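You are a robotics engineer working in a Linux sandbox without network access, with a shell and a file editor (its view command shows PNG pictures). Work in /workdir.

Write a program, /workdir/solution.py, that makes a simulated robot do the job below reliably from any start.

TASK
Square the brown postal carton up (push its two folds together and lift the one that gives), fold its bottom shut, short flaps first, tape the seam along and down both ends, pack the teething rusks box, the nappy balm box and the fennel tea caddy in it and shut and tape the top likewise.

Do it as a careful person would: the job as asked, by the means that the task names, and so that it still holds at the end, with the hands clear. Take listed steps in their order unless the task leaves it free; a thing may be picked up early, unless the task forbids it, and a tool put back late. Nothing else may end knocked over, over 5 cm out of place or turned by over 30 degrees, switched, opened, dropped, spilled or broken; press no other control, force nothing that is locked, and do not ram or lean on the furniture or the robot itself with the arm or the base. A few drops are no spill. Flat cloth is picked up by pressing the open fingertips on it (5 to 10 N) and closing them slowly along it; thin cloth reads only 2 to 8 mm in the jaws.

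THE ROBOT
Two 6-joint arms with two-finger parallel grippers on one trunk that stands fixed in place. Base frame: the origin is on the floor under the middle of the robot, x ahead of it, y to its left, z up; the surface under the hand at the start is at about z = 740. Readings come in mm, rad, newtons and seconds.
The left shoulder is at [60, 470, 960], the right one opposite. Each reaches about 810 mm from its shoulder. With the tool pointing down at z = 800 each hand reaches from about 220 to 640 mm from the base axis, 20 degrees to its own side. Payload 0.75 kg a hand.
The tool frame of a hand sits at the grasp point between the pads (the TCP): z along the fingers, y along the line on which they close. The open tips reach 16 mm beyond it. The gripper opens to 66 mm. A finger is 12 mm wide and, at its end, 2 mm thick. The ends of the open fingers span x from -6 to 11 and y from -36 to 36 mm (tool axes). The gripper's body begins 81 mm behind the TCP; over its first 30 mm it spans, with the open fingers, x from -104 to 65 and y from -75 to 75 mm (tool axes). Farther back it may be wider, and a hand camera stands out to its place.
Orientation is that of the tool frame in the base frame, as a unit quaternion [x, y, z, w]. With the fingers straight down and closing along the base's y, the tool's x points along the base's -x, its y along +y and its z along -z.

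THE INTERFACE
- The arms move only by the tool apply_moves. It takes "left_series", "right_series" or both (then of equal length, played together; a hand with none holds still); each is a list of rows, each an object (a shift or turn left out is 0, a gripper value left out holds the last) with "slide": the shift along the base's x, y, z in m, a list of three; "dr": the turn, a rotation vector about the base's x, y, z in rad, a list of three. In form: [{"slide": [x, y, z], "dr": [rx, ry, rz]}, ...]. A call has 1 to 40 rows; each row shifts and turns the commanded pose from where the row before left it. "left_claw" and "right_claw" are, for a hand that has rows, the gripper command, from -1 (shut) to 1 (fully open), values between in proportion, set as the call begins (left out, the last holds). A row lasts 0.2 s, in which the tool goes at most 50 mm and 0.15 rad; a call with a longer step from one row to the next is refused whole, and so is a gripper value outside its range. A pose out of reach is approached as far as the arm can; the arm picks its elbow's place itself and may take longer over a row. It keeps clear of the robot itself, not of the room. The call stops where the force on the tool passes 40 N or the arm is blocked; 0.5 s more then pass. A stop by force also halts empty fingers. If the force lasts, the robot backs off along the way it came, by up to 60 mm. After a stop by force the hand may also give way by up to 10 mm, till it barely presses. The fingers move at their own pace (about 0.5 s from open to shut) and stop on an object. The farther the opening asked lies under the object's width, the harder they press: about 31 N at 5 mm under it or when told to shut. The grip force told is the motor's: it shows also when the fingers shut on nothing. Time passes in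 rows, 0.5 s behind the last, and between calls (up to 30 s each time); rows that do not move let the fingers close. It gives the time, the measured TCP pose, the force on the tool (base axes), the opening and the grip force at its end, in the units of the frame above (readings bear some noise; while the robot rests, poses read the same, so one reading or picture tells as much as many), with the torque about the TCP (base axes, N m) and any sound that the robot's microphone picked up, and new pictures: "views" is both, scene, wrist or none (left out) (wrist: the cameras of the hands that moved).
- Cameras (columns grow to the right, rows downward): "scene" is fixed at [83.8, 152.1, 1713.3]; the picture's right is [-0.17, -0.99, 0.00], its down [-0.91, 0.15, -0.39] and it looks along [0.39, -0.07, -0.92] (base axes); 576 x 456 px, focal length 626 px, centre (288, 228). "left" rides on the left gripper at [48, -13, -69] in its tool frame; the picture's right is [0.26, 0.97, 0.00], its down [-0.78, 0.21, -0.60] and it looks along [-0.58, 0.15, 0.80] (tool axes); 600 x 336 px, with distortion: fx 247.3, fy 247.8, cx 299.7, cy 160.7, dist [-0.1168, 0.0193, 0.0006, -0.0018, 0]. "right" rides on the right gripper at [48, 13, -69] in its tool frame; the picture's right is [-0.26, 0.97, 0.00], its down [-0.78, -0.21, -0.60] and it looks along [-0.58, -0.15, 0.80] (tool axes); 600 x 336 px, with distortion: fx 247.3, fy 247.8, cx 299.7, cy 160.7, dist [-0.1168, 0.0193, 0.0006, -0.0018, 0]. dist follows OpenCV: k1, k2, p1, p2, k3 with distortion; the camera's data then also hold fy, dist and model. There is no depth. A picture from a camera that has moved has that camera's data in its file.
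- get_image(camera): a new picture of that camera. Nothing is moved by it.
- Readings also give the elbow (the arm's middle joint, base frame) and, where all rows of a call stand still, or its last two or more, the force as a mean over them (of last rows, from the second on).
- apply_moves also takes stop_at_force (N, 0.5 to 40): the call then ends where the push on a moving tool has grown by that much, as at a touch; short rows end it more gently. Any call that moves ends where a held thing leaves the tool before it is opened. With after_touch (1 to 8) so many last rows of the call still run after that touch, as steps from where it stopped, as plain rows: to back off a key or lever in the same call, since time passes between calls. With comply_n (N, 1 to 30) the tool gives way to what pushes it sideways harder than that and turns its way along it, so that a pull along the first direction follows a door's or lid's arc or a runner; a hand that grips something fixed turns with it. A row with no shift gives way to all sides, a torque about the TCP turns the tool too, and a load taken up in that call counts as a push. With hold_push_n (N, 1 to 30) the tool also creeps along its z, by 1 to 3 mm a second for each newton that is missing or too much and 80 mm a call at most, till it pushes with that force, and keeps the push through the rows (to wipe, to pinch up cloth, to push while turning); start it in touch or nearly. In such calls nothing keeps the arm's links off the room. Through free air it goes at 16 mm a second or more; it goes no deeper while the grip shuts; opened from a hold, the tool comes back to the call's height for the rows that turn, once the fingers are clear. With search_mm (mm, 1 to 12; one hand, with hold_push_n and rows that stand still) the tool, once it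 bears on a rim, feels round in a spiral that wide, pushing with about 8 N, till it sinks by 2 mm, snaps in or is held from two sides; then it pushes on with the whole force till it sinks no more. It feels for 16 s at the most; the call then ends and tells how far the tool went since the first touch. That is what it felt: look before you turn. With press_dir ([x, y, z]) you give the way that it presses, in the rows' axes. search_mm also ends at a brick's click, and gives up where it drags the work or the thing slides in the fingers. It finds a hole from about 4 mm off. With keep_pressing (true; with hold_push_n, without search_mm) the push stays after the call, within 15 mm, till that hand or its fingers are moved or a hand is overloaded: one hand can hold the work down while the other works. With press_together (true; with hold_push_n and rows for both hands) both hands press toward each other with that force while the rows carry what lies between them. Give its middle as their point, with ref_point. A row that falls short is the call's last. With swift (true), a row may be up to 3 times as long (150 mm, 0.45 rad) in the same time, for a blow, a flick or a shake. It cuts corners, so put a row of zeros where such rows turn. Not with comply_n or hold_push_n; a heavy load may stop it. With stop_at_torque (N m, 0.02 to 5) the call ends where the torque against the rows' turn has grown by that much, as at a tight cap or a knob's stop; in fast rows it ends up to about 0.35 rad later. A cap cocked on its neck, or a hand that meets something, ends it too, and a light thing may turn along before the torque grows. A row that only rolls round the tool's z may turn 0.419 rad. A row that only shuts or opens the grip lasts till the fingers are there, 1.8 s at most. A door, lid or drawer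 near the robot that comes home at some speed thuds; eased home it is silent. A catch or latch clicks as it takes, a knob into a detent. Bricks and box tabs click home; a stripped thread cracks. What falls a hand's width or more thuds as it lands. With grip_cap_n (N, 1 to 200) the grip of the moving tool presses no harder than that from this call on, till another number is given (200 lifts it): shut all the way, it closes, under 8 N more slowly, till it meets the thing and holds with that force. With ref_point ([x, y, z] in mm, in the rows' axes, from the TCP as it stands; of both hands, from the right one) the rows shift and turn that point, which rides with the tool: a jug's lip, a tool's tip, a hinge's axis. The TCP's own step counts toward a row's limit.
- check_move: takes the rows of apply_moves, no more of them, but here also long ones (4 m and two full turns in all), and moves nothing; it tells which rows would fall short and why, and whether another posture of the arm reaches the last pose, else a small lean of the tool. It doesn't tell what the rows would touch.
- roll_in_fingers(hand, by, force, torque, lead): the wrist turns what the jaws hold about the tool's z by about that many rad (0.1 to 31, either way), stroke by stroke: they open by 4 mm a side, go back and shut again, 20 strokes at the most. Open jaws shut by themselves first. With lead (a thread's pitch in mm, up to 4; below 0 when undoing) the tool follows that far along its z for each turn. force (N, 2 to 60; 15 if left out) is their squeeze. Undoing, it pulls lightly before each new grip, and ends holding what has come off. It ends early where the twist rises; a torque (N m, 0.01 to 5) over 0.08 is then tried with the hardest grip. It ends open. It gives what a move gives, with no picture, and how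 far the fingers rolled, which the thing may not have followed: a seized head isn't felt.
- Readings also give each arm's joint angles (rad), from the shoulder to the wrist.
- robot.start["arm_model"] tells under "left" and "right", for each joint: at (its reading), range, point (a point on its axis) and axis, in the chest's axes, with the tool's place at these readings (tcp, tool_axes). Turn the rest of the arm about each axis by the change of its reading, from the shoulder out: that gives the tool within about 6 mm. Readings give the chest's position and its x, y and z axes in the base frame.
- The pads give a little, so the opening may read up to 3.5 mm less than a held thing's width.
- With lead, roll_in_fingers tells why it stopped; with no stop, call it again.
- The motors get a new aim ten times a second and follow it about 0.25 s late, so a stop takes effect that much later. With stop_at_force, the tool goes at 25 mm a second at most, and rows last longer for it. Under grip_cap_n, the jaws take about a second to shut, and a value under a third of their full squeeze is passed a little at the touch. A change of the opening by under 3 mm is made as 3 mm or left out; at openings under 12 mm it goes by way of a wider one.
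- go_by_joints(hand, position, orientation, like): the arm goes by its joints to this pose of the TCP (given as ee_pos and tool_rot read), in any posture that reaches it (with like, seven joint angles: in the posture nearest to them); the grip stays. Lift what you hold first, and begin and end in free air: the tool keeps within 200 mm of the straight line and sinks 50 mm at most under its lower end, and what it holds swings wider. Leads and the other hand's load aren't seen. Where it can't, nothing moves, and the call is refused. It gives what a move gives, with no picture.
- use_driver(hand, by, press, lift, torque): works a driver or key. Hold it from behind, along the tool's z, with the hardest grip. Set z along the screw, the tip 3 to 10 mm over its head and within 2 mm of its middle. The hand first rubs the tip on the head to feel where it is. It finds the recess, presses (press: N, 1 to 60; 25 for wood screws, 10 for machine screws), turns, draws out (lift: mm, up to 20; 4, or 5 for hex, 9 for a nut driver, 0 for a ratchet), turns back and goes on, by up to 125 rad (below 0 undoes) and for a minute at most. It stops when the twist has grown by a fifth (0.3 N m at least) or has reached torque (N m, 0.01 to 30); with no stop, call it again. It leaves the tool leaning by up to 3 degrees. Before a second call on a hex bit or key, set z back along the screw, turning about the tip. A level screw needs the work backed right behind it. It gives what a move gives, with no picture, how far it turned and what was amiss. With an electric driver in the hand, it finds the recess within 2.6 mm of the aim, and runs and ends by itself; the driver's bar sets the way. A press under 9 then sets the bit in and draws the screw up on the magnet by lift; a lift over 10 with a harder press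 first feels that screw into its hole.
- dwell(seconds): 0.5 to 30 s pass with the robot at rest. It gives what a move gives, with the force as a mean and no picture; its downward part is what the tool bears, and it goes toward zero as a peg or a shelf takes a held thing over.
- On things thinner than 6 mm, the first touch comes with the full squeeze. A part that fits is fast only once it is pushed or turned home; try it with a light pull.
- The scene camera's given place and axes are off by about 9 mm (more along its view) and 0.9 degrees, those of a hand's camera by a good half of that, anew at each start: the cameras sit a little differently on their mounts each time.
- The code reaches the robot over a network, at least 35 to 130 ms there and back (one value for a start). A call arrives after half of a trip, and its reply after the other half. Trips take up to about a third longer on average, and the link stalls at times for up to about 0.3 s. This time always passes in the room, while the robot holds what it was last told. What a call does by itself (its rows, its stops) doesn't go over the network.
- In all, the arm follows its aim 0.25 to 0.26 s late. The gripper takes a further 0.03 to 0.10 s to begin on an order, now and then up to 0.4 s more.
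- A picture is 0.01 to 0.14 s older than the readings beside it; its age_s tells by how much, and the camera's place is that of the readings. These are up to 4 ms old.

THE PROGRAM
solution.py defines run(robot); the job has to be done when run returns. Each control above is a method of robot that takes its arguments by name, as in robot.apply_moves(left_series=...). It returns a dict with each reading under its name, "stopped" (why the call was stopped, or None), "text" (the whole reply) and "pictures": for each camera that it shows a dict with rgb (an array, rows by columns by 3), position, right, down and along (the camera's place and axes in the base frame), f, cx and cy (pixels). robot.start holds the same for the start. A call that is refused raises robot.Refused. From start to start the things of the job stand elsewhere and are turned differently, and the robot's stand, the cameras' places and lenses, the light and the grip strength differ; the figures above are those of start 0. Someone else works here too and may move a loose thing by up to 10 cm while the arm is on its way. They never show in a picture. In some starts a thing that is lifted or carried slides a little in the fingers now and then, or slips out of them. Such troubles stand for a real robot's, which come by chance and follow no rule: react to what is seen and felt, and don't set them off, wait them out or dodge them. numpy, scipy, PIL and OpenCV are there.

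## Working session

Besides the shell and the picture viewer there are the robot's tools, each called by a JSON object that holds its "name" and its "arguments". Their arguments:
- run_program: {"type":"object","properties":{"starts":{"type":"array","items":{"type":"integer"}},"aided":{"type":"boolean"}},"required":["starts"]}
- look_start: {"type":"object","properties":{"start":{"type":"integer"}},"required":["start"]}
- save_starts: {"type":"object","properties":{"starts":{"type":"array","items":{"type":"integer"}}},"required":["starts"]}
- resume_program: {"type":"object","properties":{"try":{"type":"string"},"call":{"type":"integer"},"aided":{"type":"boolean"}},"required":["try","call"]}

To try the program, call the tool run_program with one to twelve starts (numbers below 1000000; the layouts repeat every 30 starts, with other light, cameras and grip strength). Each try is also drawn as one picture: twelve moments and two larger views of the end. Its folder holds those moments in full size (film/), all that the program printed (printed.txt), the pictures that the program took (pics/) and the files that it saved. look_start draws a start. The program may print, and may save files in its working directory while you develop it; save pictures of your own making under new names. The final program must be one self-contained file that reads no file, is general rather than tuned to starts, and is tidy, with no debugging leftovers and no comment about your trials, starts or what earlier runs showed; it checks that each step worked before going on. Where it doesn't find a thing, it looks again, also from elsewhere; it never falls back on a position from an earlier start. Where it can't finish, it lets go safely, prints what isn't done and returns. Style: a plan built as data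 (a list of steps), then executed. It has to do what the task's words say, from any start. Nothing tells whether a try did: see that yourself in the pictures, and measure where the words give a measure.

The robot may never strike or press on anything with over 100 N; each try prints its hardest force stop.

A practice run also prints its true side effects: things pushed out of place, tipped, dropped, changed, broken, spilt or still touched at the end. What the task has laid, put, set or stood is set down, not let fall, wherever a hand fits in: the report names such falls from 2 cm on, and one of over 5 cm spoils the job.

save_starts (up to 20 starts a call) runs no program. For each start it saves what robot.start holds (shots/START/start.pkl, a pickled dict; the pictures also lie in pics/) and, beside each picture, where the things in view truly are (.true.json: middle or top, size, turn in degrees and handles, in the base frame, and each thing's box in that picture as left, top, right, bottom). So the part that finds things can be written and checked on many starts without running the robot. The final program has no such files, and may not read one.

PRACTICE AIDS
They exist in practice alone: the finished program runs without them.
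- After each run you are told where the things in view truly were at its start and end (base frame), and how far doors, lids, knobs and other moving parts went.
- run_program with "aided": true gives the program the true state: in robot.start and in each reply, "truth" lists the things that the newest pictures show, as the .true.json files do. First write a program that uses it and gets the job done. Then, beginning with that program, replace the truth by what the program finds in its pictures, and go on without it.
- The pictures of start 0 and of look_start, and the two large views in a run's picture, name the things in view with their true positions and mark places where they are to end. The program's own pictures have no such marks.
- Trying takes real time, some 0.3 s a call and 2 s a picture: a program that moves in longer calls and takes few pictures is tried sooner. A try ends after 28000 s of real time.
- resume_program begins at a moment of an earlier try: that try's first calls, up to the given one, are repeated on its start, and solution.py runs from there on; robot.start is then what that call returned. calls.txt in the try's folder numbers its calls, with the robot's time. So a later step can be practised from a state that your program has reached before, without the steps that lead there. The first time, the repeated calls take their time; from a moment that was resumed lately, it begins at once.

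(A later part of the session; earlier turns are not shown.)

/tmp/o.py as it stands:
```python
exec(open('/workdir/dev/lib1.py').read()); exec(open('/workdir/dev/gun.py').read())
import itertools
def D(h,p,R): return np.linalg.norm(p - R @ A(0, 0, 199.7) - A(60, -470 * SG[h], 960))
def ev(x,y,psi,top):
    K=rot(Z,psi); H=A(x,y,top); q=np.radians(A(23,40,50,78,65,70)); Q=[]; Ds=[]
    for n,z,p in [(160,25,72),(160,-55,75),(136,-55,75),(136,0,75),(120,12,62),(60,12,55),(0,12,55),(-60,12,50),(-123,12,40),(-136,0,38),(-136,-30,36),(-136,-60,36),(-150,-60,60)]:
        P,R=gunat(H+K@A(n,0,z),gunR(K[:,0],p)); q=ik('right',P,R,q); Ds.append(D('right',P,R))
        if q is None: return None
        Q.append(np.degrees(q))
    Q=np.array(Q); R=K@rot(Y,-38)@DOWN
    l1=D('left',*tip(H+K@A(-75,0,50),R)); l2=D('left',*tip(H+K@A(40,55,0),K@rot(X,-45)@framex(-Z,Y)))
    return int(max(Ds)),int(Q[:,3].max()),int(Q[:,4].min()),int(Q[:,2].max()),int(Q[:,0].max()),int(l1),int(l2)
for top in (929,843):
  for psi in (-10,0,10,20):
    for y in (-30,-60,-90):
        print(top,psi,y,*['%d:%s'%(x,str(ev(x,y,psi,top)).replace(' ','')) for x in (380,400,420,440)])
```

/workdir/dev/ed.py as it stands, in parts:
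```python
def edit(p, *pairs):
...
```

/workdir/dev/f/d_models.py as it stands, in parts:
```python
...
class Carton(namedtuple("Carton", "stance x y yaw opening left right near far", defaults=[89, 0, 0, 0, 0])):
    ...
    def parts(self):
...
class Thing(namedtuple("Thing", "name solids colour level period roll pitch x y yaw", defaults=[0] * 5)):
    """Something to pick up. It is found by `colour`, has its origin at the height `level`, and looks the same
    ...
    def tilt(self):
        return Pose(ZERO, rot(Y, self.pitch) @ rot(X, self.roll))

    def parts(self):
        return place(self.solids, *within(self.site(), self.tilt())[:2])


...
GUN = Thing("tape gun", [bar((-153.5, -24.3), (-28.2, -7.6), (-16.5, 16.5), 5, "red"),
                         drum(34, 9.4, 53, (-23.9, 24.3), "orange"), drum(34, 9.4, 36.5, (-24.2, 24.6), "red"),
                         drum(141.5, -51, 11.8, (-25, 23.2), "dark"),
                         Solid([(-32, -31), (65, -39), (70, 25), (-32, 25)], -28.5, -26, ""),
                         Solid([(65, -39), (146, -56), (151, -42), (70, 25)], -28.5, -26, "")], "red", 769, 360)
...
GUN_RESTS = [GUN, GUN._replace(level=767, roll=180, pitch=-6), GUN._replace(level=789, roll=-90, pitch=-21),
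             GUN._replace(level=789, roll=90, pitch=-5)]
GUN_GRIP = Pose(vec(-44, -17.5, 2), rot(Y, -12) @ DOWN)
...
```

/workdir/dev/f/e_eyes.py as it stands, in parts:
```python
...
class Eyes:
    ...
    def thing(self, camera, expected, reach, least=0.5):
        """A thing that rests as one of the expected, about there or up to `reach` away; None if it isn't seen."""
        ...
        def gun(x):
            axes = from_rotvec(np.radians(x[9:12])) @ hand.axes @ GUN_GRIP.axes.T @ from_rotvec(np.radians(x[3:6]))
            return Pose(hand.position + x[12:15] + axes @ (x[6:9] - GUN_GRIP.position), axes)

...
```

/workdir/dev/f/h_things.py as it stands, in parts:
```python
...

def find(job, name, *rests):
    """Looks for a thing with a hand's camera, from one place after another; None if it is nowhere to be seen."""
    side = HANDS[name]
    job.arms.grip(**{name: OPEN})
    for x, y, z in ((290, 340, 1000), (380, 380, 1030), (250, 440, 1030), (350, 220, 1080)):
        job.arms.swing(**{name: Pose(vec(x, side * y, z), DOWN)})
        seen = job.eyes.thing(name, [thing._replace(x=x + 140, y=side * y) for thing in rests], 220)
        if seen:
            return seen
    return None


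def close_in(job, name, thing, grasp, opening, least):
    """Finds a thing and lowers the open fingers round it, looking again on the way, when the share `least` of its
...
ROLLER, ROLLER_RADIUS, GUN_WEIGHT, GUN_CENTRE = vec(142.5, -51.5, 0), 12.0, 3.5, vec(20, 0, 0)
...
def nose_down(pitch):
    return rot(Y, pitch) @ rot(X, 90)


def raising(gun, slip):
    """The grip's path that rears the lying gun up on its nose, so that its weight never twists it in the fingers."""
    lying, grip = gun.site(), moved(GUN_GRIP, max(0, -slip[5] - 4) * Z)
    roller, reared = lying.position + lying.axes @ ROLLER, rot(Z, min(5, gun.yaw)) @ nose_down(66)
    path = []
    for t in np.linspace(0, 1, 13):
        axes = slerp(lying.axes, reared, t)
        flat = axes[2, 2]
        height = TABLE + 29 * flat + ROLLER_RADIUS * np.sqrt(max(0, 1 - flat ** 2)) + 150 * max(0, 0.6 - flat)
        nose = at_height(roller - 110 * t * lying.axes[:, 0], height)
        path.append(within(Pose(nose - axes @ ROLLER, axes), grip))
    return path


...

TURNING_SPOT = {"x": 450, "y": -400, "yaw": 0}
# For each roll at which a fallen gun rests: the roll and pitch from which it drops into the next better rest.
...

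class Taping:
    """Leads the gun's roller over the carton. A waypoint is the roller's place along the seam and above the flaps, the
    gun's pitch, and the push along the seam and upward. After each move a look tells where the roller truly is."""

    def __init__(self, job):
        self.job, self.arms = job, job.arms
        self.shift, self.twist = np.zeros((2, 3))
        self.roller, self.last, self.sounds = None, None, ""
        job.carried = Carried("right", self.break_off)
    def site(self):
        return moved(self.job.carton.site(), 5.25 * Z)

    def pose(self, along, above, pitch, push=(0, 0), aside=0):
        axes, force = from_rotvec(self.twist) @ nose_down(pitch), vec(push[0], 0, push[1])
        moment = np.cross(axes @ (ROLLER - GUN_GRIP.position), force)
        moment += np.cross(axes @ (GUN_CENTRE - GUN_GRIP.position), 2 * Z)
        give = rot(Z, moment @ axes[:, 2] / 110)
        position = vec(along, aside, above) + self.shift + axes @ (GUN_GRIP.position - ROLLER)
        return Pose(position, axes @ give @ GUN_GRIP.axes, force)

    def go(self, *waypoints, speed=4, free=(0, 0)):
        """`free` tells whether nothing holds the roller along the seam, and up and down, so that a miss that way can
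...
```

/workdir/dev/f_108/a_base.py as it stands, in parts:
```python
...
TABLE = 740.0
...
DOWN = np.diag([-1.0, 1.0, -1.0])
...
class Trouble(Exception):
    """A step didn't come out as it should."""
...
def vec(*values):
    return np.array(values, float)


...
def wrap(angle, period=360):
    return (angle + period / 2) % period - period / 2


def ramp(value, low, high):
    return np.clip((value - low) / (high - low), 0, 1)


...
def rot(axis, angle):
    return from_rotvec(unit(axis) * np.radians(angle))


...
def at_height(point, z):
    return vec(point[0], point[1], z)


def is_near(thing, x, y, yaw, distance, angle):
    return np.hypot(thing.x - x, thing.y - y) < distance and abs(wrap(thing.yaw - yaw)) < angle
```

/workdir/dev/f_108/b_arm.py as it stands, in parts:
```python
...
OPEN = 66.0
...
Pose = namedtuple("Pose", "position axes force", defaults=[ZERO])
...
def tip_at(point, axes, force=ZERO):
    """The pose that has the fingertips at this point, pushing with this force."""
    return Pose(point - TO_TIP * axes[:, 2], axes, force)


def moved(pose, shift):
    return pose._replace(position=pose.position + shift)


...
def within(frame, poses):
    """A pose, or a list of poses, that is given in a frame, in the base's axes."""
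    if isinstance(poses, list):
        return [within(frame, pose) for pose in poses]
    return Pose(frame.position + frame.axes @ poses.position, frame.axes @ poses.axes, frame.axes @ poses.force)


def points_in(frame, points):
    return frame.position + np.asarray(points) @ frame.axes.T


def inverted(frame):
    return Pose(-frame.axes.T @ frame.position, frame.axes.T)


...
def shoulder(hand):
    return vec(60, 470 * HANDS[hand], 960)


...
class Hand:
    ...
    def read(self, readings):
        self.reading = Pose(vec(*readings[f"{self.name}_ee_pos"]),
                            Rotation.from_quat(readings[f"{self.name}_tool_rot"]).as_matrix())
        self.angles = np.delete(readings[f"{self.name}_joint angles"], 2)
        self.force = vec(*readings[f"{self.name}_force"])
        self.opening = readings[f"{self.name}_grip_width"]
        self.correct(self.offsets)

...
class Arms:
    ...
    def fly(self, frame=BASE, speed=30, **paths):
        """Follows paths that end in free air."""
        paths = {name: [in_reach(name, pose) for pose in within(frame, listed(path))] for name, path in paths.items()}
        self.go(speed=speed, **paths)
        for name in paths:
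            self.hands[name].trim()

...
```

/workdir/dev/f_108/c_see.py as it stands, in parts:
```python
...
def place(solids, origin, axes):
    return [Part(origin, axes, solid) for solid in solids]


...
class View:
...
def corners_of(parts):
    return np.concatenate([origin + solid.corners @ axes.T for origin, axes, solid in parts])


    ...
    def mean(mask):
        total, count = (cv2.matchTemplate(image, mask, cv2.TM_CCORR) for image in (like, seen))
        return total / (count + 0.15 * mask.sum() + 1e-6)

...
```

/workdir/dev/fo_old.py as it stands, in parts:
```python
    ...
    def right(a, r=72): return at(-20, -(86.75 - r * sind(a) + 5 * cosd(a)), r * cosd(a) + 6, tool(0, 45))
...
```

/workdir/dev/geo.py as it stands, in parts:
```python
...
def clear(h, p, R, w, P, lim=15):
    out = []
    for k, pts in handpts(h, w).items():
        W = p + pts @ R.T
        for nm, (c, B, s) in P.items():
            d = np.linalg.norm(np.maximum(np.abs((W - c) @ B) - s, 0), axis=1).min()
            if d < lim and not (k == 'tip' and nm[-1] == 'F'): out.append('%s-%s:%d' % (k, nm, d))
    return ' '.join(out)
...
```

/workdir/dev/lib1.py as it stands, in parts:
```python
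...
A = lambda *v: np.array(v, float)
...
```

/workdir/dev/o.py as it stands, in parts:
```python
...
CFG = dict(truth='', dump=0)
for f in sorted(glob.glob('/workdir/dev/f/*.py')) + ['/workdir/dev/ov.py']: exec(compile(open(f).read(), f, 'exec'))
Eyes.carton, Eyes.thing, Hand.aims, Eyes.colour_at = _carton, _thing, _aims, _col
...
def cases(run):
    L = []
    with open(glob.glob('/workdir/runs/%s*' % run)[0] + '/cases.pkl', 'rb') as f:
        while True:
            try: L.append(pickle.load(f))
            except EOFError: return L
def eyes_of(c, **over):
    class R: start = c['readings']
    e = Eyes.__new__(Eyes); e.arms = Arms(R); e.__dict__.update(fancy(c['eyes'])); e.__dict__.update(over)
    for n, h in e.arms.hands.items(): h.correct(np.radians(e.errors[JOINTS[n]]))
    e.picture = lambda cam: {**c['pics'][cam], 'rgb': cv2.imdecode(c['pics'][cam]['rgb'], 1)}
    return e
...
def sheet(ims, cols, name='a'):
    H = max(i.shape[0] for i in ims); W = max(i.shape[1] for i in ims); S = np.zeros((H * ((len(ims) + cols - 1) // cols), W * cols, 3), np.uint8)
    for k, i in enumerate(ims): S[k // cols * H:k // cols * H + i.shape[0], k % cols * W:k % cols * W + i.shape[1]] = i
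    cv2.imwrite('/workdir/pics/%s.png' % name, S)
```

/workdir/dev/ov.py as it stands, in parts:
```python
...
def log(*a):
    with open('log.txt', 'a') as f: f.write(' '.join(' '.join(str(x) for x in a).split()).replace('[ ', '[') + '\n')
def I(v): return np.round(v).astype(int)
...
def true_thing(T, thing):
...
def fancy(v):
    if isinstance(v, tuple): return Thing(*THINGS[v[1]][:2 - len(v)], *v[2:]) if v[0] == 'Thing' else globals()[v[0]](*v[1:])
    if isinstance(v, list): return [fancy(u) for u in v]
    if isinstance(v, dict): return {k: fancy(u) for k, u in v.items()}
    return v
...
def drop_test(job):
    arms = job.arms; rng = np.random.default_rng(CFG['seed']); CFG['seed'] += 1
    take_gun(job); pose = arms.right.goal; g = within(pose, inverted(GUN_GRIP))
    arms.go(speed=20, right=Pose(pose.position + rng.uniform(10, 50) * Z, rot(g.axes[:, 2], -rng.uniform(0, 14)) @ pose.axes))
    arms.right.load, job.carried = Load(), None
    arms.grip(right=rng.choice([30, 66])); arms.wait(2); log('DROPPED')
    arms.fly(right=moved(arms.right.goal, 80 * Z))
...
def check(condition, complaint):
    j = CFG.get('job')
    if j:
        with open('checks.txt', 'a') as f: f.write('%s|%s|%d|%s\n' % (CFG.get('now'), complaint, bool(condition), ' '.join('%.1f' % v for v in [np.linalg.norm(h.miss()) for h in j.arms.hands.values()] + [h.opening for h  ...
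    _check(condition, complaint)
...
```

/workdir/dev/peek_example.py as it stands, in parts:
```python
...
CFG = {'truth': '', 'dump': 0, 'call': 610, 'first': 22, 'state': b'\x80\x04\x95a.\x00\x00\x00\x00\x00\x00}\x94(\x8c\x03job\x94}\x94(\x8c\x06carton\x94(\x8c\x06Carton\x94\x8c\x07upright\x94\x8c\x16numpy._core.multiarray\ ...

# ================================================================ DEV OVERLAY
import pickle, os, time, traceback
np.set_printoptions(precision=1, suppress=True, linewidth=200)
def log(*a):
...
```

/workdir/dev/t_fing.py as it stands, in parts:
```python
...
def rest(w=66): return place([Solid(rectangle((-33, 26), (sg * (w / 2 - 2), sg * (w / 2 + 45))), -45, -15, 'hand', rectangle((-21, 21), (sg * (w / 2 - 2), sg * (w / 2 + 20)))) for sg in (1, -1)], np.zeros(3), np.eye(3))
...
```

{"name": "resume_program", "arguments": {"try": "runs/108_start158", "call": 151, "aided": true}}

```text
start 158: the program ran to its end; ended at 480 s after 85 calls; force stops 0; side effects: none; picture: runs/110_start158/film.png
truly, at the start (base frame, mm): brown postal carton middle [434.0, 19.0, 742.0], turned -74.0 degrees; teething rusks box middle [552.0, 276.0, 779.0], turned -96.0 degrees; brown postal carton inside top [391.0, 6.0, 828.0], turned -74.0 degrees; nappy balm box middle [378.0, 293.0, 761.0], turned -92.0 degrees; fennel tea caddy middle [465.0, 284.0, 780.0], turned -96.0 degrees; brown postal carton back bottom flap middle [392.0, -171.0, 752.0], turned to 0.0 degrees (shut 90.0, open 0.0); brown postal carton front bottom flap middle [344.0, -8.0, 742.0], turned to 0.0 degrees (shut 90.0, open 0.0); brown postal carton left bottom flap middle [338.0, 27.0, 749.0], turned to 0.0 degrees (shut 90.0, open 0.0); cream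 goods tray middle [467.0, 284.0, 747.0], turned -96.0 degrees; brown postal carton back wall middle [482.0, -144.0, 752.0], turned to 178.0 degrees (shut 90.0, open 0.0); brown postal carton left wall middle [424.0, 52.0, 749.0], turned to 2.0 degrees (shut 90.0, open 0.0); brown postal carton back top flap middle [572.0, -118.0, 752.0], turned to 0.0 degrees (shut 90.0, open 0.0); brown postal carton front top flap middle [524.0, 45.0, 742.0], turned to 0.0 degrees (shut 90.0, open 0.0); brown postal carton left top flap middle [510.0, 78.0, 749.0], turned to 0.0 degrees (shut 90.0, open 0.0); red tape gun middle [405.0, -388.0, 769.0], turned 32.0 degrees; postal carton leaflet middle [758.0, -88.0, 873.0], turned -80.0 degrees
truly, at the end (base frame, mm): brown postal carton middle [371.0, 11.0, 876.0], turned -169.0 degrees; teething rusks box middle [552.0, 276.0, 779.0], turned -96.0 degrees; nappy balm box middle [378.0, 293.0, 761.0], turned -92.0 degrees; fennel tea caddy middle [465.0, 284.0, 780.0], turned -96.0 degrees; brown postal carton back bottom flap middle [391.0, -127.0, 953.0], turned to 53.5 degrees (shut 90.0, open 0.0); brown postal carton back wall middle [398.0, -161.0, 876.0], turned to 92.0 degrees (shut 90.0, open 0.0); brown postal carton front bottom flap middle [378.0, -24.0, 953.0], turned to 53.5 degrees (shut 90.0, open 0.0); brown postal carton right bottom flap middle [307.0, -91.0, 919.0], turned to 96.0 degrees (shut 90.0, open 0.0); brown postal carton right wall middle [265.0, -98.0, 876.0], turned to 88.0 degrees (shut 90.0, open 0.0); brown postal carton left bottom flap middle [462.0, -59.0, 918.0], turned to 96.6 degrees (shut 90.0, open 0.0); brown postal carton back top flap middle [398.0, -160.0, 783.0], turned to 1.6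 degrees (shut 90.0, open 0.0); brown postal carton front top flap middle [371.0, 10.0, 783.0], turned to 0.4 degrees (shut 90.0, open 0.0); brown postal carton left wall middle [504.0, -53.0, 876.0], turned to 88.0 degrees (shut 90.0, open 0.0); cream goods tray middle [467.0, 284.0, 747.0], turned -96.0 degrees; brown postal carton right top flap middle [265.0, -98.0, 787.0], turned to 0.0 degrees (shut 90.0, open 0.0); brown postal carton left top flap middle [504.0, -53.0, 787.0], turned to -0.0 degrees (shut 90.0, open 0.0)
truly, parts that move: brown postal carton back bottom flap turns from 90 (shut) to 0 (open) degrees: 0 at the start, -34 to 90.5 on the way, 53.5 at the end; brown postal carton front bottom flap turns from 90 (shut) to 0 (open) degrees: 0 at the start, -32.2 to 90.4 on the way, 53.5 at the end; brown postal carton left bottom flap turns from 90 (shut) to 0 (open) degrees: 0 at the start, 0 to 158.5 on the way, 96.6 at the end; brown postal carton back wall turns from 90 (shut) to 0 (open) degrees: 178 at the start, 48.8 to 178 on the way, 92 at the end; brown postal carton left wall turns from 90 (shut) to 0 (open) degrees: 2 at the start, 2 to 131.2 on the way, 88 at the end; brown postal carton back top flap turns from 90 (shut) to 0 (open) degrees: 0 at the start, -0.2 to 3.6 on the way, 1.6 at the end; brown postal carton front top flap turns from 90 (shut) to 0 (open) degrees: 0 at the start, -1.1 to 2.2 on the way, 0.4 at the end; brown postal carton left top flap turns from 90 (shut) to 0 (open) degrees: 0 at the start, 0 to 0 on the way, -0 at the end
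Trying to tidy: the right hand can't reach [ 751. -480.  886.].
Trying to tidy: the tape gun isn't to be seen.
Not done: tidy; drop; tidy; drop; tidy; drop; tidy; drop; tidy; drop; tidy
```

```bash
cd /workdir && grep -v "carton 3" runs/110_start158/log.txt | cut -c1-150; python3 - <<'E'
exec(open('/workdir/dev/o.py').read())
L=[c for c in cases('110_') if c['kind']=='thing'][4:]
sheet([cv2.imdecode(C['pics']['right']['rgb'],1)[...,::-1] for C in L[:4]],2)
E
```

```text
===== 9 drop_test call 151 t343
154 tape gun [405 -385 32]
156 tape gun [405 -388 32] err [-12.5 31.7 -52.1]
159 tape gun [405 -388 32] err [-1.1 1.5 0.3]
161 tape gun [405 -388 32] err [-2. 1.2 0.4]
163 tape gun [405 -388 32] err [-1.5 1.6 0.4]
DROPPED
===== 10 tidy_gun call 170 t375
173 tape gun UNSEEN roll None None None
175 tape gun [676 -508 -155] err [-5.6 -3.1 -1. ] roll 180 180 (176, 767.0, 761.0)
178 tape gun UNSEEN
180 tape gun [676 -508 -155] err [-4.8 -3.6 -0.6]
TROUBLE the right hand can't reach [751. -480. 886.]
===== 10 tidy_gun call 204 t413
207 tape gun UNSEEN roll None None None
209 tape gun [676 -512 -156] roll None 180 None
211 tape gun UNSEEN roll None None None
213 tape gun UNSEEN roll None None None
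TROUBLE the tape gun isn't to be seen
===== END
```

View /workdir/pics/a.png

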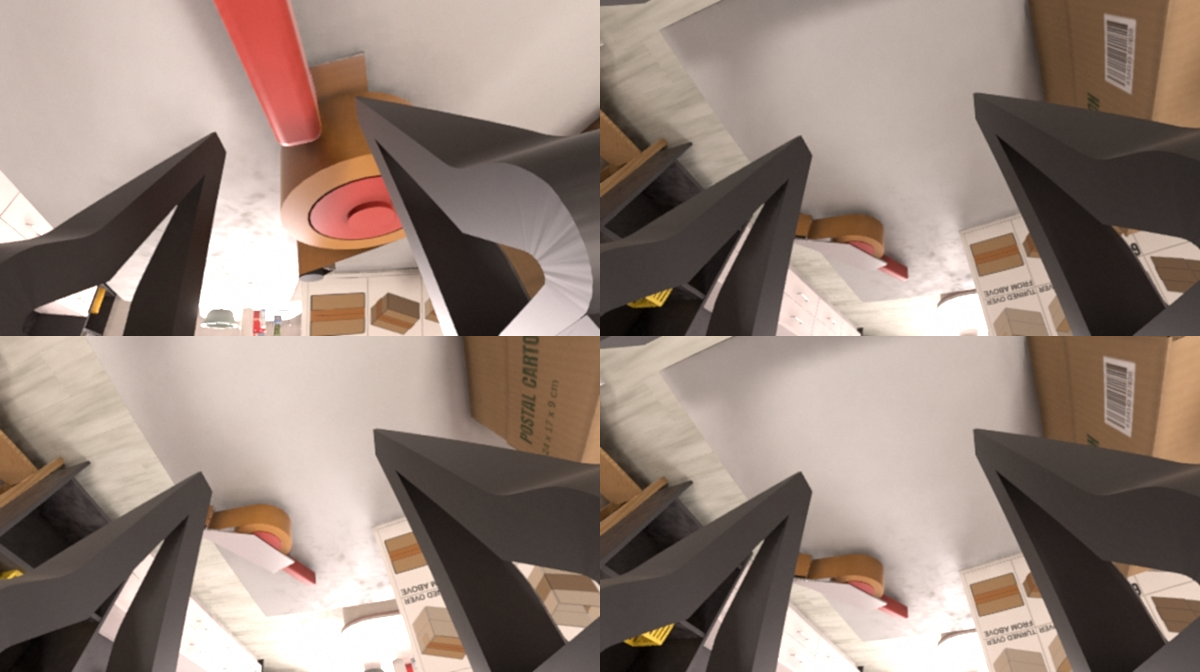

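```bash
cd /workdir && python3 - <<'E'
exec(open('dev/ed.py').read())
edit('h_things.py',
'rot(Z, min(5, gun.yaw)) @ nose_down(66)','rot(Z, min(5, gun.yaw)) @ rot(Y, CFG["P"]) @ rot(X, CFG["R"])',
'roller - 110 * t','roller - 60 * t')
edit('dev/ov.py',"arms.go(speed=20, right=Pose(pose.position + rng.uniform(10, 50) * Z,","arms.go(speed=20, right=Pose(pose.position + (rng.uniform(100, 135) + TABLE + 12 - points_in(g, ROLLER)[2]) * Z,")
E
dev/B from=108_start158:9 drops=8 seed=1 P=35 R=90
```

```text
resume /workdir/runs/108_start158 call 151
```

{"name": "resume_program", "arguments": {"try": "runs/108_start158", "call": 151, "aided": true}}

```text
start 158: the program ran to its end; ended at 519 s after 99 calls; force stops 0; side effects: none; picture: runs/111_start158/film.png
truly, at the start (base frame, mm): brown postal carton middle [434.0, 19.0, 742.0], turned -74.0 degrees; teething rusks box middle [552.0, 276.0, 779.0], turned -96.0 degrees; brown postal carton inside top [391.0, 6.0, 828.0], turned -74.0 degrees; nappy balm box middle [378.0, 293.0, 761.0], turned -92.0 degrees; fennel tea caddy middle [465.0, 284.0, 780.0], turned -96.0 degrees; brown postal carton back bottom flap middle [392.0, -171.0, 752.0], turned to 0.0 degrees (shut 90.0, open 0.0); brown postal carton front bottom flap middle [344.0, -8.0, 742.0], turned to 0.0 degrees (shut 90.0, open 0.0); brown postal carton left bottom flap middle [338.0, 27.0, 749.0], turned to 0.0 degrees (shut 90.0, open 0.0); cream goods tray middle [467.0, 284.0, 747.0], turned -96.0 degrees; brown postal carton back wall middle [482.0, -144.0, 752.0], turned to 178.0 degrees (shut 90.0, open 0.0); brown postal carton left wall middle [424.0, 52.0, 749.0], turned to 2.0 degrees (shut 90.0, open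 0.0); brown postal carton back top flap middle [572.0, -118.0, 752.0], turned to 0.0 degrees (shut 90.0, open 0.0); brown postal carton front top flap middle [524.0, 45.0, 742.0], turned to 0.0 degrees (shut 90.0, open 0.0); brown postal carton left top flap middle [510.0, 78.0, 749.0], turned to 0.0 degrees (shut 90.0, open 0.0); red tape gun middle [405.0, -388.0, 769.0], turned 32.0 degrees; postal carton leaflet middle [758.0, -88.0, 873.0], turned -80.0 degrees
truly, at the end (base frame, mm): brown postal carton middle [371.0, 12.0, 876.0], turned -170.0 degrees; teething rusks box middle [552.0, 276.0, 779.0], turned -96.0 degrees; nappy balm box middle [378.0, 293.0, 761.0], turned -92.0 degrees; fennel tea caddy middle [465.0, 284.0, 780.0], turned -96.0 degrees; brown postal carton back bottom flap middle [389.0, -126.0, 953.0], turned to 53.5 degrees (shut 90.0, open 0.0); brown postal carton back wall middle [396.0, -160.0, 876.0], turned to 92.3 degrees (shut 90.0, open 0.0); brown postal carton front bottom flap middle [377.0, -22.0, 953.0], turned to 53.5 degrees (shut 90.0, open 0.0); brown postal carton right bottom flap middle [306.0, -90.0, 919.0], turned to 96.0 degrees (shut 90.0, open 0.0); brown postal carton right wall middle [263.0, -96.0, 876.0], turned to 87.7 degrees (shut 90.0, open 0.0); brown postal carton left bottom flap middle [461.0, -59.0, 918.0], turned to 96.6 degrees (shut 90.0, open 0.0); brown postal carton back top flap middle [395.0, -159.0, 783.0], turned to 1.3 degrees (shut 90.0, open 0.0); brown postal carton front top flap middle [371.0, 12.0, 783.0], turned to 0.2 degrees (shut 90.0, open 0.0); brown postal carton left wall middle [503.0, -53.0, 876.0], turned to 87.7 degrees (shut 90.0, open 0.0); cream goods tray middle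 [467.0, 284.0, 747.0], turned -96.0 degrees; brown postal carton right top flap middle [263.0, -96.0, 787.0], turned to 0.0 degrees (shut 90.0, open 0.0); red tape gun middle [631.0, -368.0, 789.0], turned -178.0 degrees
truly, parts that move: brown postal carton back bottom flap turns from 90 (shut) to 0 (open) degrees: 0 at the start, 0 to 90.4 on the way, 53.5 at the end; brown postal carton front bottom flap turns from 90 (shut) to 0 (open) degrees: 0 at the start, 0 to 90.4 on the way, 53.5 at the end; brown postal carton left bottom flap turns from 90 (shut) to 0 (open) degrees: 0 at the start, 0 to 96.7 on the way, 96.6 at the end; brown postal carton back wall turns from 90 (shut) to 0 (open) degrees: 178 at the start, 92.2 to 178 on the way, 92.3 at the end; brown postal carton left wall turns from 90 (shut) to 0 (open) degrees: 2 at the start, 2 to 87.8 on the way, 87.7 at the end; brown postal carton back top flap turns from 90 (shut) to 0 (open) degrees: 0 at the start, 0 to 3.1 on the way, 1.3 at the end; brown postal carton front top flap turns from 90 (shut) to 0 (open) degrees: 0 at the start, -1.1 to 0.2 on the way, 0.2 at the end; brown postal carton left top flap turns from 90 (shut) to 0 (open) degrees: 0 at the start, 0 to 0 on the way, -0 at the end
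Trying to tidy: the tape gun isn't to be seen.
Trying to tidy: the tape gun isn't to be seen.
Not done: tidy; drop; tidy; drop; tidy; drop; tidy; drop; tidy; drop; tidy; drop; tidy; drop; tidy
```

```bash
cd /workdir && grep -E "DROP|roll|TROUB|STOP|FAIL|UNSEEN|!!" runs/111_start158/log.txt | cut -c1-150
```

```text
DROPPED
171 tape gun [631 -368 -178] UNSEEN roll -90 None (90, 789.0, 772.0)
173 tape gun [631 -368 -178] UNSEEN roll -90 None (90, 789.0, 772.0)
175 tape gun [631 -368 -178] UNSEEN roll -90 None (90, 789.0, 772.0)
177 tape gun [631 -368 -178] err [-6.9 -3.5 -0.5] roll -90 -90 (90, 789.0, 772.0)
180 tape gun [631 -368 -178] UNSEEN
182 tape gun [631 -368 -178] UNSEEN
184 tape gun [631 -368 -178] UNSEEN
186 tape gun [631 -368 -178] UNSEEN
TROUBLE the tape gun isn't to be seen
212 tape gun [631 -368 -178] UNSEEN roll -90 None (90, 789.0, 772.0)
214 tape gun [631 -368 -178] UNSEEN roll -90 None (90, 789.0, 772.0)
216 tape gun UNSEEN roll None None None
218 tape gun [625 -372 -179] roll None -90 None
221 tape gun [631 -368 -178] UNSEEN
223 tape gun [631 -368 -178] UNSEEN
225 tape gun UNSEEN
227 tape gun UNSEEN
TROUBLE the tape gun isn't to be seen
```

```bash
cd /workdir && python3 - <<'E'
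exec(open('dev/ed.py').read())
edit('h_things.py',
'rot(Z, min(5, gun.yaw)) @ rot(Y, CFG["P"]) @ rot(X, CFG["R"])','rot(Z, min(5, gun.yaw)) @ nose_down(66)',
'roller - 60 * t','roller - 110 * t')
edit('dev/ov.py',"arms.go(speed=20, right=Pose(pose.position + (rng.uniform(100, 135) + TABLE + 12 - points_in(g, ROLLER)[2]) * Z,","arms.go(speed=20, right=Pose(pose.position + rng.uniform(-20, 40) * Z,")
E
cat > dev/fg.py <<'E'
# offline: fallen gun looks
exec(open('/workdir/dev/o.py').read())
import time
REC=[]; _fit=fit
def fit(v,m,g,c,s=None):
    f=_fit(v,m,g,c,s); REC.append(f); return f
def looks(runs):
    for run in runs:
        seen=set()
        for C in cases(run):
            if C['kind']!='thing' or C['args'][0]!='right' or C['args'][2]<200: continue
            t=true_thing(C['T'],GUN); p=tuple(np.round(vec(*C['readings']['right_ee_pos'])/30))
            key=(p,t and (round(t.x/5),round(t.y/5)))
            if key in seen: continue
            seen.add(key); yield run,C,t
def test(runs, rests):
    for run,C,t in looks(runs):
        e=eyes_of(C); A=fancy(C['args']); g=A[1][0] if isinstance(A[1],list) else A[1]; REC.clear(); t0=time.time()
        r=e.thing('right',[k._replace(x=g.x,y=g.y) for k in rests],220,0.0); b=max(REC,key=lambda f:f.score)
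        ok=t and r.roll==t.roll and np.hypot(r.x-t.x,r.y-t.y)<20 and abs(wrap(r.yaw-t.yaw))<10
        oth=[f.score for f in REC if np.hypot(*(f.x[:2]-b.x[:2]))>12 or abs(wrap(f.x[2]-b.x[2]))>10]
        print(run[:3],C['n'],I(C['readings']['right_ee_pos'][:2]),t and (t.roll,*I(t[-3:]).tolist()),'OK' if ok else ('got',r.roll,*I(r[-3:]).tolist()),'f%.2f s%.0f/%.0f'%(b.found[0],b.score,max(oth)),'%.1fs'%(time.time()-t0))
E
python3 - <<'E'
exec(open('/workdir/dev/fg.py').read())
R=['108_start158','105_start135','110_','111_']
print('red'); test(R,GUN_RESTS)
print('orange'); test(R,[GUN]+[g._replace(colour='orange') for g in GUN_RESTS[1:]])
E
```

```text
red
108 154 [ 293 -342] (0, 405, -388, 32) OK f0.93 s14/5 2.5s
108 319 [ 291 -343] (180, 333, -563, 136) ('got', 0, 407, -553, -28) f0.15 s-5/-6 2.4s
108 321 [ 383 -384] (180, 333, -563, 136) OK f0.29 s-4/-5 2.4s
108 323 [ 254 -444] (180, 333, -563, 136) OK f0.76 s1/-4 2.4s
108 325 [ 353 -221] (180, 333, -563, 136) ('got', 180, 338, -26, -168) f0.48 s-2/-2 2.3s
105 153 [ 298 -338] (0, 403, -384, 1) OK f0.89 s13/3 2.5s
105 317 [ 301 -336] (-90, 635, -402, 170) ('got', 90, 430, -159, 9) f0.00 s-4/-6 2.5s
105 319 [ 389 -381] (-90, 635, -402, 170) ('got', 180, 544, -320, 160) f0.18 s-7/-7 2.3s
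105 321 [ 259 -442] (-90, 635, -402, 170) ('got', 180, 574, -357, -18) f0.21 s-5/-6 2.3s
105 323 [ 359 -214] (-90, 635, -402, 170) OK f0.93 s3/-2 2.2s
110 154 [ 295 -342] None ('got', 0, 405, -385, 32) f0.93 s14/6 2.4s
110 156 [ 383 -382] (0, 405, -388, 32) ('got', 0, 392, -356, -20) f0.76 s6/5 2.4s
110 175 [ 383 -382] (180, 676, -508, -155) OK f0.73 s0/-5 2.5s
110 209 [ 383 -380] None ('got', 180, 676, -512, -156) f0.75 s-0/-5 2.4s
110 211 [ 254 -444] None ('got', 0, 593, -269, 170) f0.14 s-2/-4 2.4s
110 213 [ 351 -218] None ('got', 90, 302, -166, -169) f0.00 s-3/-5 2.3s
111 154 [ 294 -342] (0, 405, -388, 32) OK f0.95 s14/6 2.4s
111 171 [ 295 -341] (-90, 631, -368, -178) ('got', 180, 430, -186, -1) f0.00 s-4/-6 2.2s
111 173 [ 384 -383] (-90, 631, -368, -178) ('got', -90, 726, -176, 133) f0.33 s-1/-2 1.6s
111 175 [ 255 -443] (-90, 631, -368, -178) ('got', 0, 594, -244, 161) f0.33 s-0/-3 1.6s
111 177 [ 353 -219] (-90, 631, -368, -178) OK f0.82 s2/-4 1.7s
111 180 [ 297 -342] (-90, 631, -368, -178) ('got', -90, 646, -188, 133) f0.18 s-3/-4 1.7s
111 184 [ 254 -443] (-90, 631, -368, -178) ('got', 0, 594, -245, 160) f0.29 s-1/-1 1.6s
111 216 [ 255 -444] None ('got', 0, 602, -244, 161) f0.29 s-1/-5 1.7s
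111 218 [ 350 -217] None ('got', -90, 625, -372, -179) f0.80 s2/-3 1.7s
orange
108 154 [ 293 -342] (0, 405, -388, 32) OK f0.93 s14/5 2.0s
108 319 [ 291 -343] (180, 333, -563, 136) ('got', 0, 407, -553, -28) f0.15 s-5/-7 2.1s
108 321 [ 383 -384] (180, 333, -563, 136) OK f0.43 s-3/-3 2.0s
108 323 [ 254 -444] (180, 333, -563, 136) OK f0.73 s1/-4 2.1s
108 325 [ 353 -221] (180, 333, -563, 136) ('got', 180, 272, -436, -19) f0.12 s-6/-7 2.1s
105 153 [ 298 -338] (0, 403, -384, 1) OK f0.89 s13/3 2.0s
105 317 [ 301 -336] (-90, 635, -402, 170) ('got', 90, 601, -395, 173) f0.49 s-2/-4 2.4s
105 319 [ 389 -381] (-90, 635, -402, 170) ('got', 90, 616, -403, 170) f0.48 s-3/-5 2.6s
105 321 [ 259 -442] (-90, 635, -402, 170) ('got', 90, 595, -389, 179) f0.23 s-3/-5 2.5s
105 323 [ 359 -214] (-90, 635, -402, 170) ('got', 90, 560, -432, 12) f0.16 s-4/-4 2.5s
110 154 [ 295 -342] None ('got', 0, 405, -385, 32) f0.93 s14/6 2.5s
110 156 [ 383 -382] (0, 405, -388, 32) ('got', 0, 392, -356, -20) f0.76 s6/5 2.5s
110 175 [ 383 -382] (180, 676, -508, -155) ('got', 180, 662, -524, 179) f0.48 s-2/-4 2.5s
110 209 [ 383 -380] None ('got', 180, 666, -525, 180) f0.50 s-2/-4 2.5s
110 211 [ 254 -444] None ('got', 0, 593, -269, 170) f0.14 s-2/-7 2.6s
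110 213 [ 351 -218] None ('got', -90, 595, -439, -130) f0.05 s-6/-7 2.5s
111 154 [ 294 -342] (0, 405, -388, 32) OK f0.95 s14/6 2.7s
111 171 [ 295 -341] (-90, 631, -368, -178) ('got', 90, 596, -376, 173) f0.40 s-4/-4 2.6s
111 173 [ 384 -383] (-90, 631, -368, -178) ('got', 0, 647, -177, 119) f0.07 s-2/-5 2.5s
111 175 [ 255 -443] (-90, 631, -368, -178) ('got', 0, 594, -244, 161) f0.33 s-0/-3 2.5s
111 177 [ 353 -219] (-90, 631, -368, -178) ('got', 90, 575, -437, 70) f0.20 s-4/-4 2.4s
111 180 [ 297 -342] (-90, 631, -368, -178) ('got', 90, 596, -378, 173) f0.41 s-4/-4 2.5s
111 184 [ 254 -443] (-90, 631, -368, -178) ('got', 0, 594, -245, 160) f0.29 s-1/-2 2.5s
111 216 [ 255 -444] None ('got', 0, 602, -244, 161) f0.29 s-1/-2 2.4s
111 218 [ 350 -217] None ('got', 0, 304, -186, -170) f0.00 s-3/-4 2.6s
```

```bash
cd /workdir && python3 - <<'E'
exec(open('dev/ed.py').read())
edit('h_things.py',
'''def find(job, name, *rests):
    """Looks for a thing with a hand's camera, from one place after another; None if it is nowhere to be seen."""
''','''LOOKOUTS = ((290, 340, 1000), (380, 380, 1030), (250, 440, 1030), (350, 220, 1080), (470, 300, 1060),
            (470, 470, 1060), (230, 550, 1030))


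def find(job, name, *rests):
    """Looks for a thing with a hand's camera, from one place after another; None if it is nowhere to be seen."""
''',
'((290, 340, 1000), (380, 380, 1030), (250, 440, 1030), (350, 220, 1080)):','LOOKOUTS:',
('TURNING_SPOT = ','class Taping:'),
'''TURNING_SPOT = GUN._replace(x=440, y=-400)
# For each roll at which a fallen gun rests: the roll and pitch from which it drops into the next better rest.
TIPPED = {180: (265, 10), -90: (-32, -3), 90: (32, -3)}


def draw_gun_nearer(job, gun):
    """Draws it along with the fingertips pressed on its roll."""
    roll = corners_of([part for part in gun.parts() if part.solid.colour == "orange"])
    top, shift = at_height(roll.mean(0), roll[:, 2].max()), vec(TURNING_SPOT.x - gun.x, TURNING_SPOT.y - gun.y, 0)
    axes = rot(Y, -40 * ramp(np.linalg.norm((top - shoulder("right"))[:2]), 530, 650)) @ DOWN
    job.arms.grip(right=20)
    job.arms.fly(speed=15, right=[tip_at(top + above * Z, axes) for above in (100, 25)])
    job.arms.go(speed=6, right=[tip_at(top + share * shift, axes, -force * Z)
                                for share, force in ((0, 0), (0, 8), (1, 8), (1, 0))])
    job.arms.fly(speed=15, right=tip_at(top + shift + 150 * Z, axes))


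def drag_gun(job, gun):
    """Drags it back to its place by its handle or, if it doesn't lie on its plate, rolls it on by a quarter."""
    def on_table(gun):
        return moved(within(gun.site(), gun.tilt()), (TABLE + 1 - corners_of(gun.parts())[:, 2].min()) * Z)

    arms, grasp = job.arms, Pose(gun.tilt().axes @ vec(-60, -18, 0), GUN_GRIP.axes)
    gun = close_in(job, "right", gun, grasp, 60, least=0.38)
    arms.grip(right=0)
    check(14 < arms.right.opening < 40, "the tape gun's handle isn't in the fingers")
    stations = (gun.roll, gun.pitch, gun.x, gun.y, wrap(gun.yaw)), (gun.roll, gun.pitch, *TURNING_SPOT[-3:])
    end = (*TIPPED[gun.roll], *TURNING_SPOT[-3:]) if gun.roll else job.gun_place[-5:]
    states = np.r_[np.linspace(*stations, 12), np.linspace(stations[1], end, 12)]
    grip = within(inverted(gun.tilt()), grasp)
    arms.go(speed=10, turn=0.08, rest=2, right=[within(on_table(Thing(*gun[:-5], *state)), grip) for state in states])
    arms.grip(right=OPEN)
    backed = moved(arms.right.goal, -70 * arms.right.goal.axes[:, 2])
    arms.fly(speed=12, right=[backed, moved(backed, 120 * Z)])


def tidy_gun(job):
    """A gun that slid in the fingers, or out of them, is brought back to its place."""
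    for _ in range(6):
        gun = find(job, "right", *GUN_RESTS)
        check(gun, "the tape gun isn't to be seen")
        if not gun.roll and is_near(gun, *job.gun_place[-3:], 30, 15):
            return
        far = np.linalg.norm((points_in(gun.site(), -60 * X) - shoulder("right"))[:2]) > 500
        (draw_gun_nearer if far else drag_gun)(job, gun)
    raise Trouble("the tape gun isn't back in its place")


''')
E
dev/B from=108_start158:9 drops=8 seed=1
```

```text
resume /workdir/runs/108_start158 call 151
```

{"name": "resume_program", "arguments": {"try": "runs/108_start158", "call": 151, "aided": true}}

```text
start 158: the program ran to its end; ended at 610 s after 141 calls; force stops 0; side effects: none; picture: runs/112_start158/film.png
truly, at the start (base frame, mm): brown postal carton middle [434.0, 19.0, 742.0], turned -74.0 degrees; teething rusks box middle [552.0, 276.0, 779.0], turned -96.0 degrees; brown postal carton inside top [391.0, 6.0, 828.0], turned -74.0 degrees; nappy balm box middle [378.0, 293.0, 761.0], turned -92.0 degrees; fennel tea caddy middle [465.0, 284.0, 780.0], turned -96.0 degrees; brown postal carton back bottom flap middle [392.0, -171.0, 752.0], turned to 0.0 degrees (shut 90.0, open 0.0); brown postal carton front bottom flap middle [344.0, -8.0, 742.0], turned to 0.0 degrees (shut 90.0, open 0.0); brown postal carton left bottom flap middle [338.0, 27.0, 749.0], turned to 0.0 degrees (shut 90.0, open 0.0); cream goods tray middle [467.0, 284.0, 747.0], turned -96.0 degrees; brown postal carton back wall middle [482.0, -144.0, 752.0], turned to 178.0 degrees (shut 90.0, open 0.0); brown postal carton left wall middle [424.0, 52.0, 749.0], turned to 2.0 degrees (shut 90.0, open 0.0); brown postal carton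 back top flap middle [572.0, -118.0, 752.0], turned to 0.0 degrees (shut 90.0, open 0.0); brown postal carton front top flap middle [524.0, 45.0, 742.0], turned to 0.0 degrees (shut 90.0, open 0.0); brown postal carton left top flap middle [510.0, 78.0, 749.0], turned to 0.0 degrees (shut 90.0, open 0.0); red tape gun middle [405.0, -388.0, 769.0], turned 32.0 degrees; postal carton leaflet middle [758.0, -88.0, 873.0], turned -80.0 degrees
truly, at the end (base frame, mm): brown postal carton middle [352.0, 24.0, 876.0], turned -171.0 degrees; teething rusks box middle [552.0, 276.0, 779.0], turned -96.0 degrees; nappy balm box middle [378.0, 293.0, 761.0], turned -92.0 degrees; fennel tea caddy middle [465.0, 284.0, 780.0], turned -96.0 degrees; brown postal carton back bottom flap middle [367.0, -114.0, 953.0], turned to 53.5 degrees (shut 90.0, open 0.0); brown postal carton front bottom flap middle [357.0, -10.0, 953.0], turned to 53.5 degrees (shut 90.0, open 0.0); brown postal carton back wall middle [372.0, -148.0, 876.0], turned to 92.2 degrees (shut 90.0, open 0.0); brown postal carton left bottom flap middle [440.0, -49.0, 918.0], turned to 96.6 degrees (shut 90.0, open 0.0); brown postal carton right bottom flap middle [284.0, -76.0, 919.0], turned to 96.0 degrees (shut 90.0, open 0.0); brown postal carton left wall middle [482.0, -44.0, 876.0], turned to 87.8 degrees (shut 90.0, open 0.0); brown postal carton front top flap middle [352.0, 23.0, 783.0], turned to 2.0 degrees (shut 90.0, open 0.0); brown postal carton right wall middle [241.0, -81.0, 876.0], turned to 87.8 degrees (shut 90.0, open 0.0); brown postal carton back top flap middle [372.0, -149.0, 783.0], turned to -0.8 degrees (shut 90.0, open 0.0); cream goods tray middle [467.0, 284.0, 747.0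], turned -96.0 degrees; brown postal carton left top flap middle [482.0, -44.0, 787.0], turned to -0.0 degrees (shut 90.0, open 0.0); red tape gun middle [345.0, -478.0, 767.0], turned 174.0 degrees
truly, parts that move: brown postal carton back bottom flap turns from 90 (shut) to 0 (open) degrees: 0 at the start, 0 to 90.4 on the way, 53.5 at the end; brown postal carton front bottom flap turns from 90 (shut) to 0 (open) degrees: 0 at the start, 0 to 90.4 on the way, 53.5 at the end; brown postal carton left bottom flap turns from 90 (shut) to 0 (open) degrees: 0 at the start, 0 to 96.7 on the way, 96.6 at the end; brown postal carton back wall turns from 90 (shut) to 0 (open) degrees: 178 at the start, 92.2 to 178 on the way, 92.2 at the end; brown postal carton left wall turns from 90 (shut) to 0 (open) degrees: 2 at the start, 2 to 87.8 on the way, 87.8 at the end; brown postal carton back top flap turns from 90 (shut) to 0 (open) degrees: 0 at the start, -0.8 to 1.1 on the way, -0.8 at the end; brown postal carton front top flap turns from 90 (shut) to 0 (open) degrees: 0 at the start, 0 to 2 on the way, 2 at the end; brown postal carton left top flap turns from 90 (shut) to 0 (open) degrees: 0 at the start, 0 to 0 on the way, -0 at the end
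Trying to tidy: the fingers don't get round the tape gun.
Trying to tidy: the fingers don't get round the tape gun.
Not done: tidy; drop; tidy; drop; tidy; drop; tidy; drop; tidy; drop; tidy; drop; tidy; drop; tidy
```

```bash
cd /workdir && cat > dev/G <<'E'
#!/bin/bash
grep -E "DROP|roll|TROUB|STOP|FAIL|UNSEEN|!!|HEARD|^> " runs/$1*/log.txt -h | sed 's/tape gun //' | cut -c1-120 | awk '/UNSEEN/{u++; next} {if(u) printf("(%d unseen) ",u); u=0; print}'
E
chmod +x dev/G; dev/G 112
```

```text
DROPPED
171 [345 -478 174] err [-8.5 -0.2 -0.9] roll 180 180 (176, 767.0, 761.0)
!! joints right [435 -509 891] [-5 18 99 0 75 -174] [-6 19 99 0 74 -179]
!! joints right [435 -509 891] [-6 18 100 0 74 -177] [-6 19 99 0 74 -179]
!! joints right [419 -504 816] [-5 19 101 0 71 -177] [-5 24 107 0 61 -180]
!! joints right [398 -502 803] [-5 19 108 -1 63 -177] [-5 23 113 0 56 -180]
!! joints right [399 -502 761] [-4 23 111 -1 58 -177] [-5 29 113 0 50 -180]
!! joints right [399 -502 911] [-4 9 100 -1 84 -177] [-5 11 106 0 75 -180]
!! joints right [399 -502 911] [-4 9 101 -1 82 -177] [-5 11 106 0 75 -180]
!! joints right [437 -511 891] [-5 18 99 0 75 -174] [-6 19 98 0 75 -179]
!! joints right [437 -511 891] [-5 18 97 0 77 -177] [-6 19 98 0 75 -179]
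!! joints right [422 -506 816] [-5 19 100 -1 73 -177] [-6 25 106 0 61 -180]
!! joints right [399 -504 803] [-5 19 107 -1 65 -177] [-6 23 113 0 56 -180]
!! joints right [400 -504 761] [-4 22 110 -1 60 -177] [-6 29 113 0 50 -180]
!! joints right [400 -504 911] [-4 8 99 -2 85 -177] [-6 11 106 0 75 -181]
!! joints right [400 -504 911] [-4 8 99 -2 85 -177] [-6 11 106 0 75 -181]
!! joints right [437 -512 891] [-6 18 99 0 75 -174] [-6 19 98 0 75 -180]
!! joints right [437 -512 891] [-6 18 96 -1 78 -176] [-6 19 98 0 75 -180]
!! joints right [425 -508 816] [-5 19 98 -1 74 -176] [-6 25 106 0 61 -181]
!! joints right [401 -505 803] [-5 19 103 -1 69 -177] [-6 23 112 0 57 -181]
!! joints right [401 -505 761] [-5 20 106 -1 66 -177] [-6 29 113 0 50 -181]
TROUBLE the fingers don't get round the tape gun
!! joints right [401 -505 911] [-4 10 91 -1 91 -177] [-6 11 106 0 75 -181]
!! joints right [401 -505 911] [-4 10 93 -1 89 -177] [-6 11 106 0 75 -181]
!! joints right [401 -505 911] [-4 10 93 -1 89 -177] [-6 11 106 0 75 -181]
!! joints right [409 -506 1090] [-4 9 68 -2 113 -177] [-6 7 77 0 109 -181]
!! joints right [409 -506 1090] [-4 9 69 -1 112 -177] [-6 7 77 0 109 -181]
233 [345 -478 174] err [-8. 1. -1.2] roll 180 180 (176, 767.0, 761.0)
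!! joints right [437 -508 891] [-5 18 99 0 75 -173] [-6 19 98 0 75 -179]
!! joints right [437 -508 891] [-5 18 99 0 74 -176] [-6 19 98 0 75 -179]
!! joints right [426 -505 816] [-5 19 99 0 73 -176] [-5 25 106 0 61 -180]
!! joints right [401 -503 803] [-5 19 104 0 68 -176] [-5 23 112 0 57 -180]
!! joints right [402 -503 761] [-4 21 109 -1 62 -176] [-5 29 112 0 50 -180]
!! joints right [402 -503 911] [-4 9 95 -1 88 -177] [-5 11 106 0 75 -180]
!! joints right [402 -503 911] [-4 9 96 -1 86 -176] [-5 11 106 0 75 -180]
!! joints right [437 -508 891] [-5 18 99 0 75 -173] [-6 19 98 0 75 -179]
!! joints right [437 -508 891] [-5 18 96 0 78 -176] [-6 19 98 0 75 -179]
!! joints right [427 -506 816] [-5 18 96 0 77 -176] [-6 25 105 0 62 -180]
!! joints right [403 -504 803] [-5 18 100 0 72 -177] [-6 24 112 0 57 -180]
!! joints right [403 -504 761] [-5 20 103 -1 69 -177] [-6 30 112 0 50 -180]
!! joints right [403 -504 911] [-4 11 86 -1 95 -177] [-6 12 105 0 75 -180]
!! joints right [403 -504 911] [-4 10 88 -1 93 -177] [-6 12 105 0 75 -180]
!! joints right [438 -509 891] [-5 18 99 0 75 -174] [-6 19 98 0 75 -179]
!! joints right [438 -509 891] [-5 18 94 0 80 -176] [-6 19 98 0 75 -179]
!! joints right [427 -507 816] [-5 18 94 0 80 -176] [-6 25 105 0 62 -180]
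!! joints right [403 -505 803] [-5 18 98 0 74 -176] [-6 24 111 0 57 -180]
!! joints right [404 -505 761] [-5 19 101 -1 71 -176] [-6 30 112 0 50 -180]
TROUBLE the fingers don't get round the tape gun
!! joints right [404 -505 911] [-5 11 83 -1 98 -177] [-6 12 105 0 75 -180]
!! joints right [404 -505 911] [-5 11 85 -1 96 -176] [-6 12 105 0 75 -180]
!! joints right [404 -505 911] [-5 11 85 -1 96 -176] [-6 12 105 0 75 -180]
!! joints right [412 -506 1090] [-4 16 51 -1 124 -176] [-6 7 76 0 109 -180]
!! joints right [412 -506 1090] [-4 13 60 -1 118 -176] [-6 7 76 0 109 -180]
```

```bash
cd /workdir && python3 - <<'E'
exec(open('dev/ed.py').read())
edit('h_things.py',
('def drag_gun(','    arms.grip(right=OPEN)\n    backed'),
'''def drag_gun(job, gun):
    """Drags it by its handle, as far as one grip allows: round toward its heading, on by a quarter toward lying on its
    plate, or back to its place."""
    def on_table(gun):
        return moved(within(gun.site(), gun.tilt()), (TABLE + 1 - corners_of(gun.parts())[:, 2].min()) * Z)

    arms, backward = job.arms, abs(wrap(gun.yaw)) > 115
    grasp = Pose(gun.tilt().axes @ vec(-60, -18, 0), GUN_GRIP.axes @ rot(Z, 180 * backward))
    gun = close_in(job, "right", gun, grasp, 60, least=0.38)
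    arms.grip(right=0)
    check(14 < arms.right.opening < 40, "the tape gun's handle isn't in the fingers")
    gun = gun._replace(yaw=wrap(gun.yaw))
    turned = gun._replace(x=TURNING_SPOT.x, y=TURNING_SPOT.y, yaw=55 * np.sign(gun.yaw) * backward)
    end = turned if backward else turned._replace(**TIPPED[gun.roll]) if gun.roll else job.gun_place
    states = np.r_[np.linspace(gun[-5:], turned[-5:], 12), np.linspace(turned[-5:], end[-5:], 12)]
    grip = within(inverted(gun.tilt()), grasp)
    arms.go(speed=10, turn=0.08, rest=2, right=[within(on_table(Thing(*gun[:-5], *state)), grip) for state in states])
''',
'TIPPED = {180: (265, 10), -90: (-32, -3), 90: (32, -3)}','TIPPED = {180: {"roll": 265, "pitch": 10}, -90: {"roll": -32, "pitch": -3}, 90: {"roll": 32, "pitch": -3}}',
'for _ in range(6):\n        gun = find','for _ in range(7):\n        gun = find')
E
sed -i 's/| cut -c1-120 | awk/| cut -c1-120 | awk '"'"'!(\/^!!\/ \&\& k++>3)'"'"' | awk/' dev/G
dev/B from=108_start158:9 drops=8 seed=1 halt=1
```

```text
resume /workdir/runs/108_start158 call 151
```

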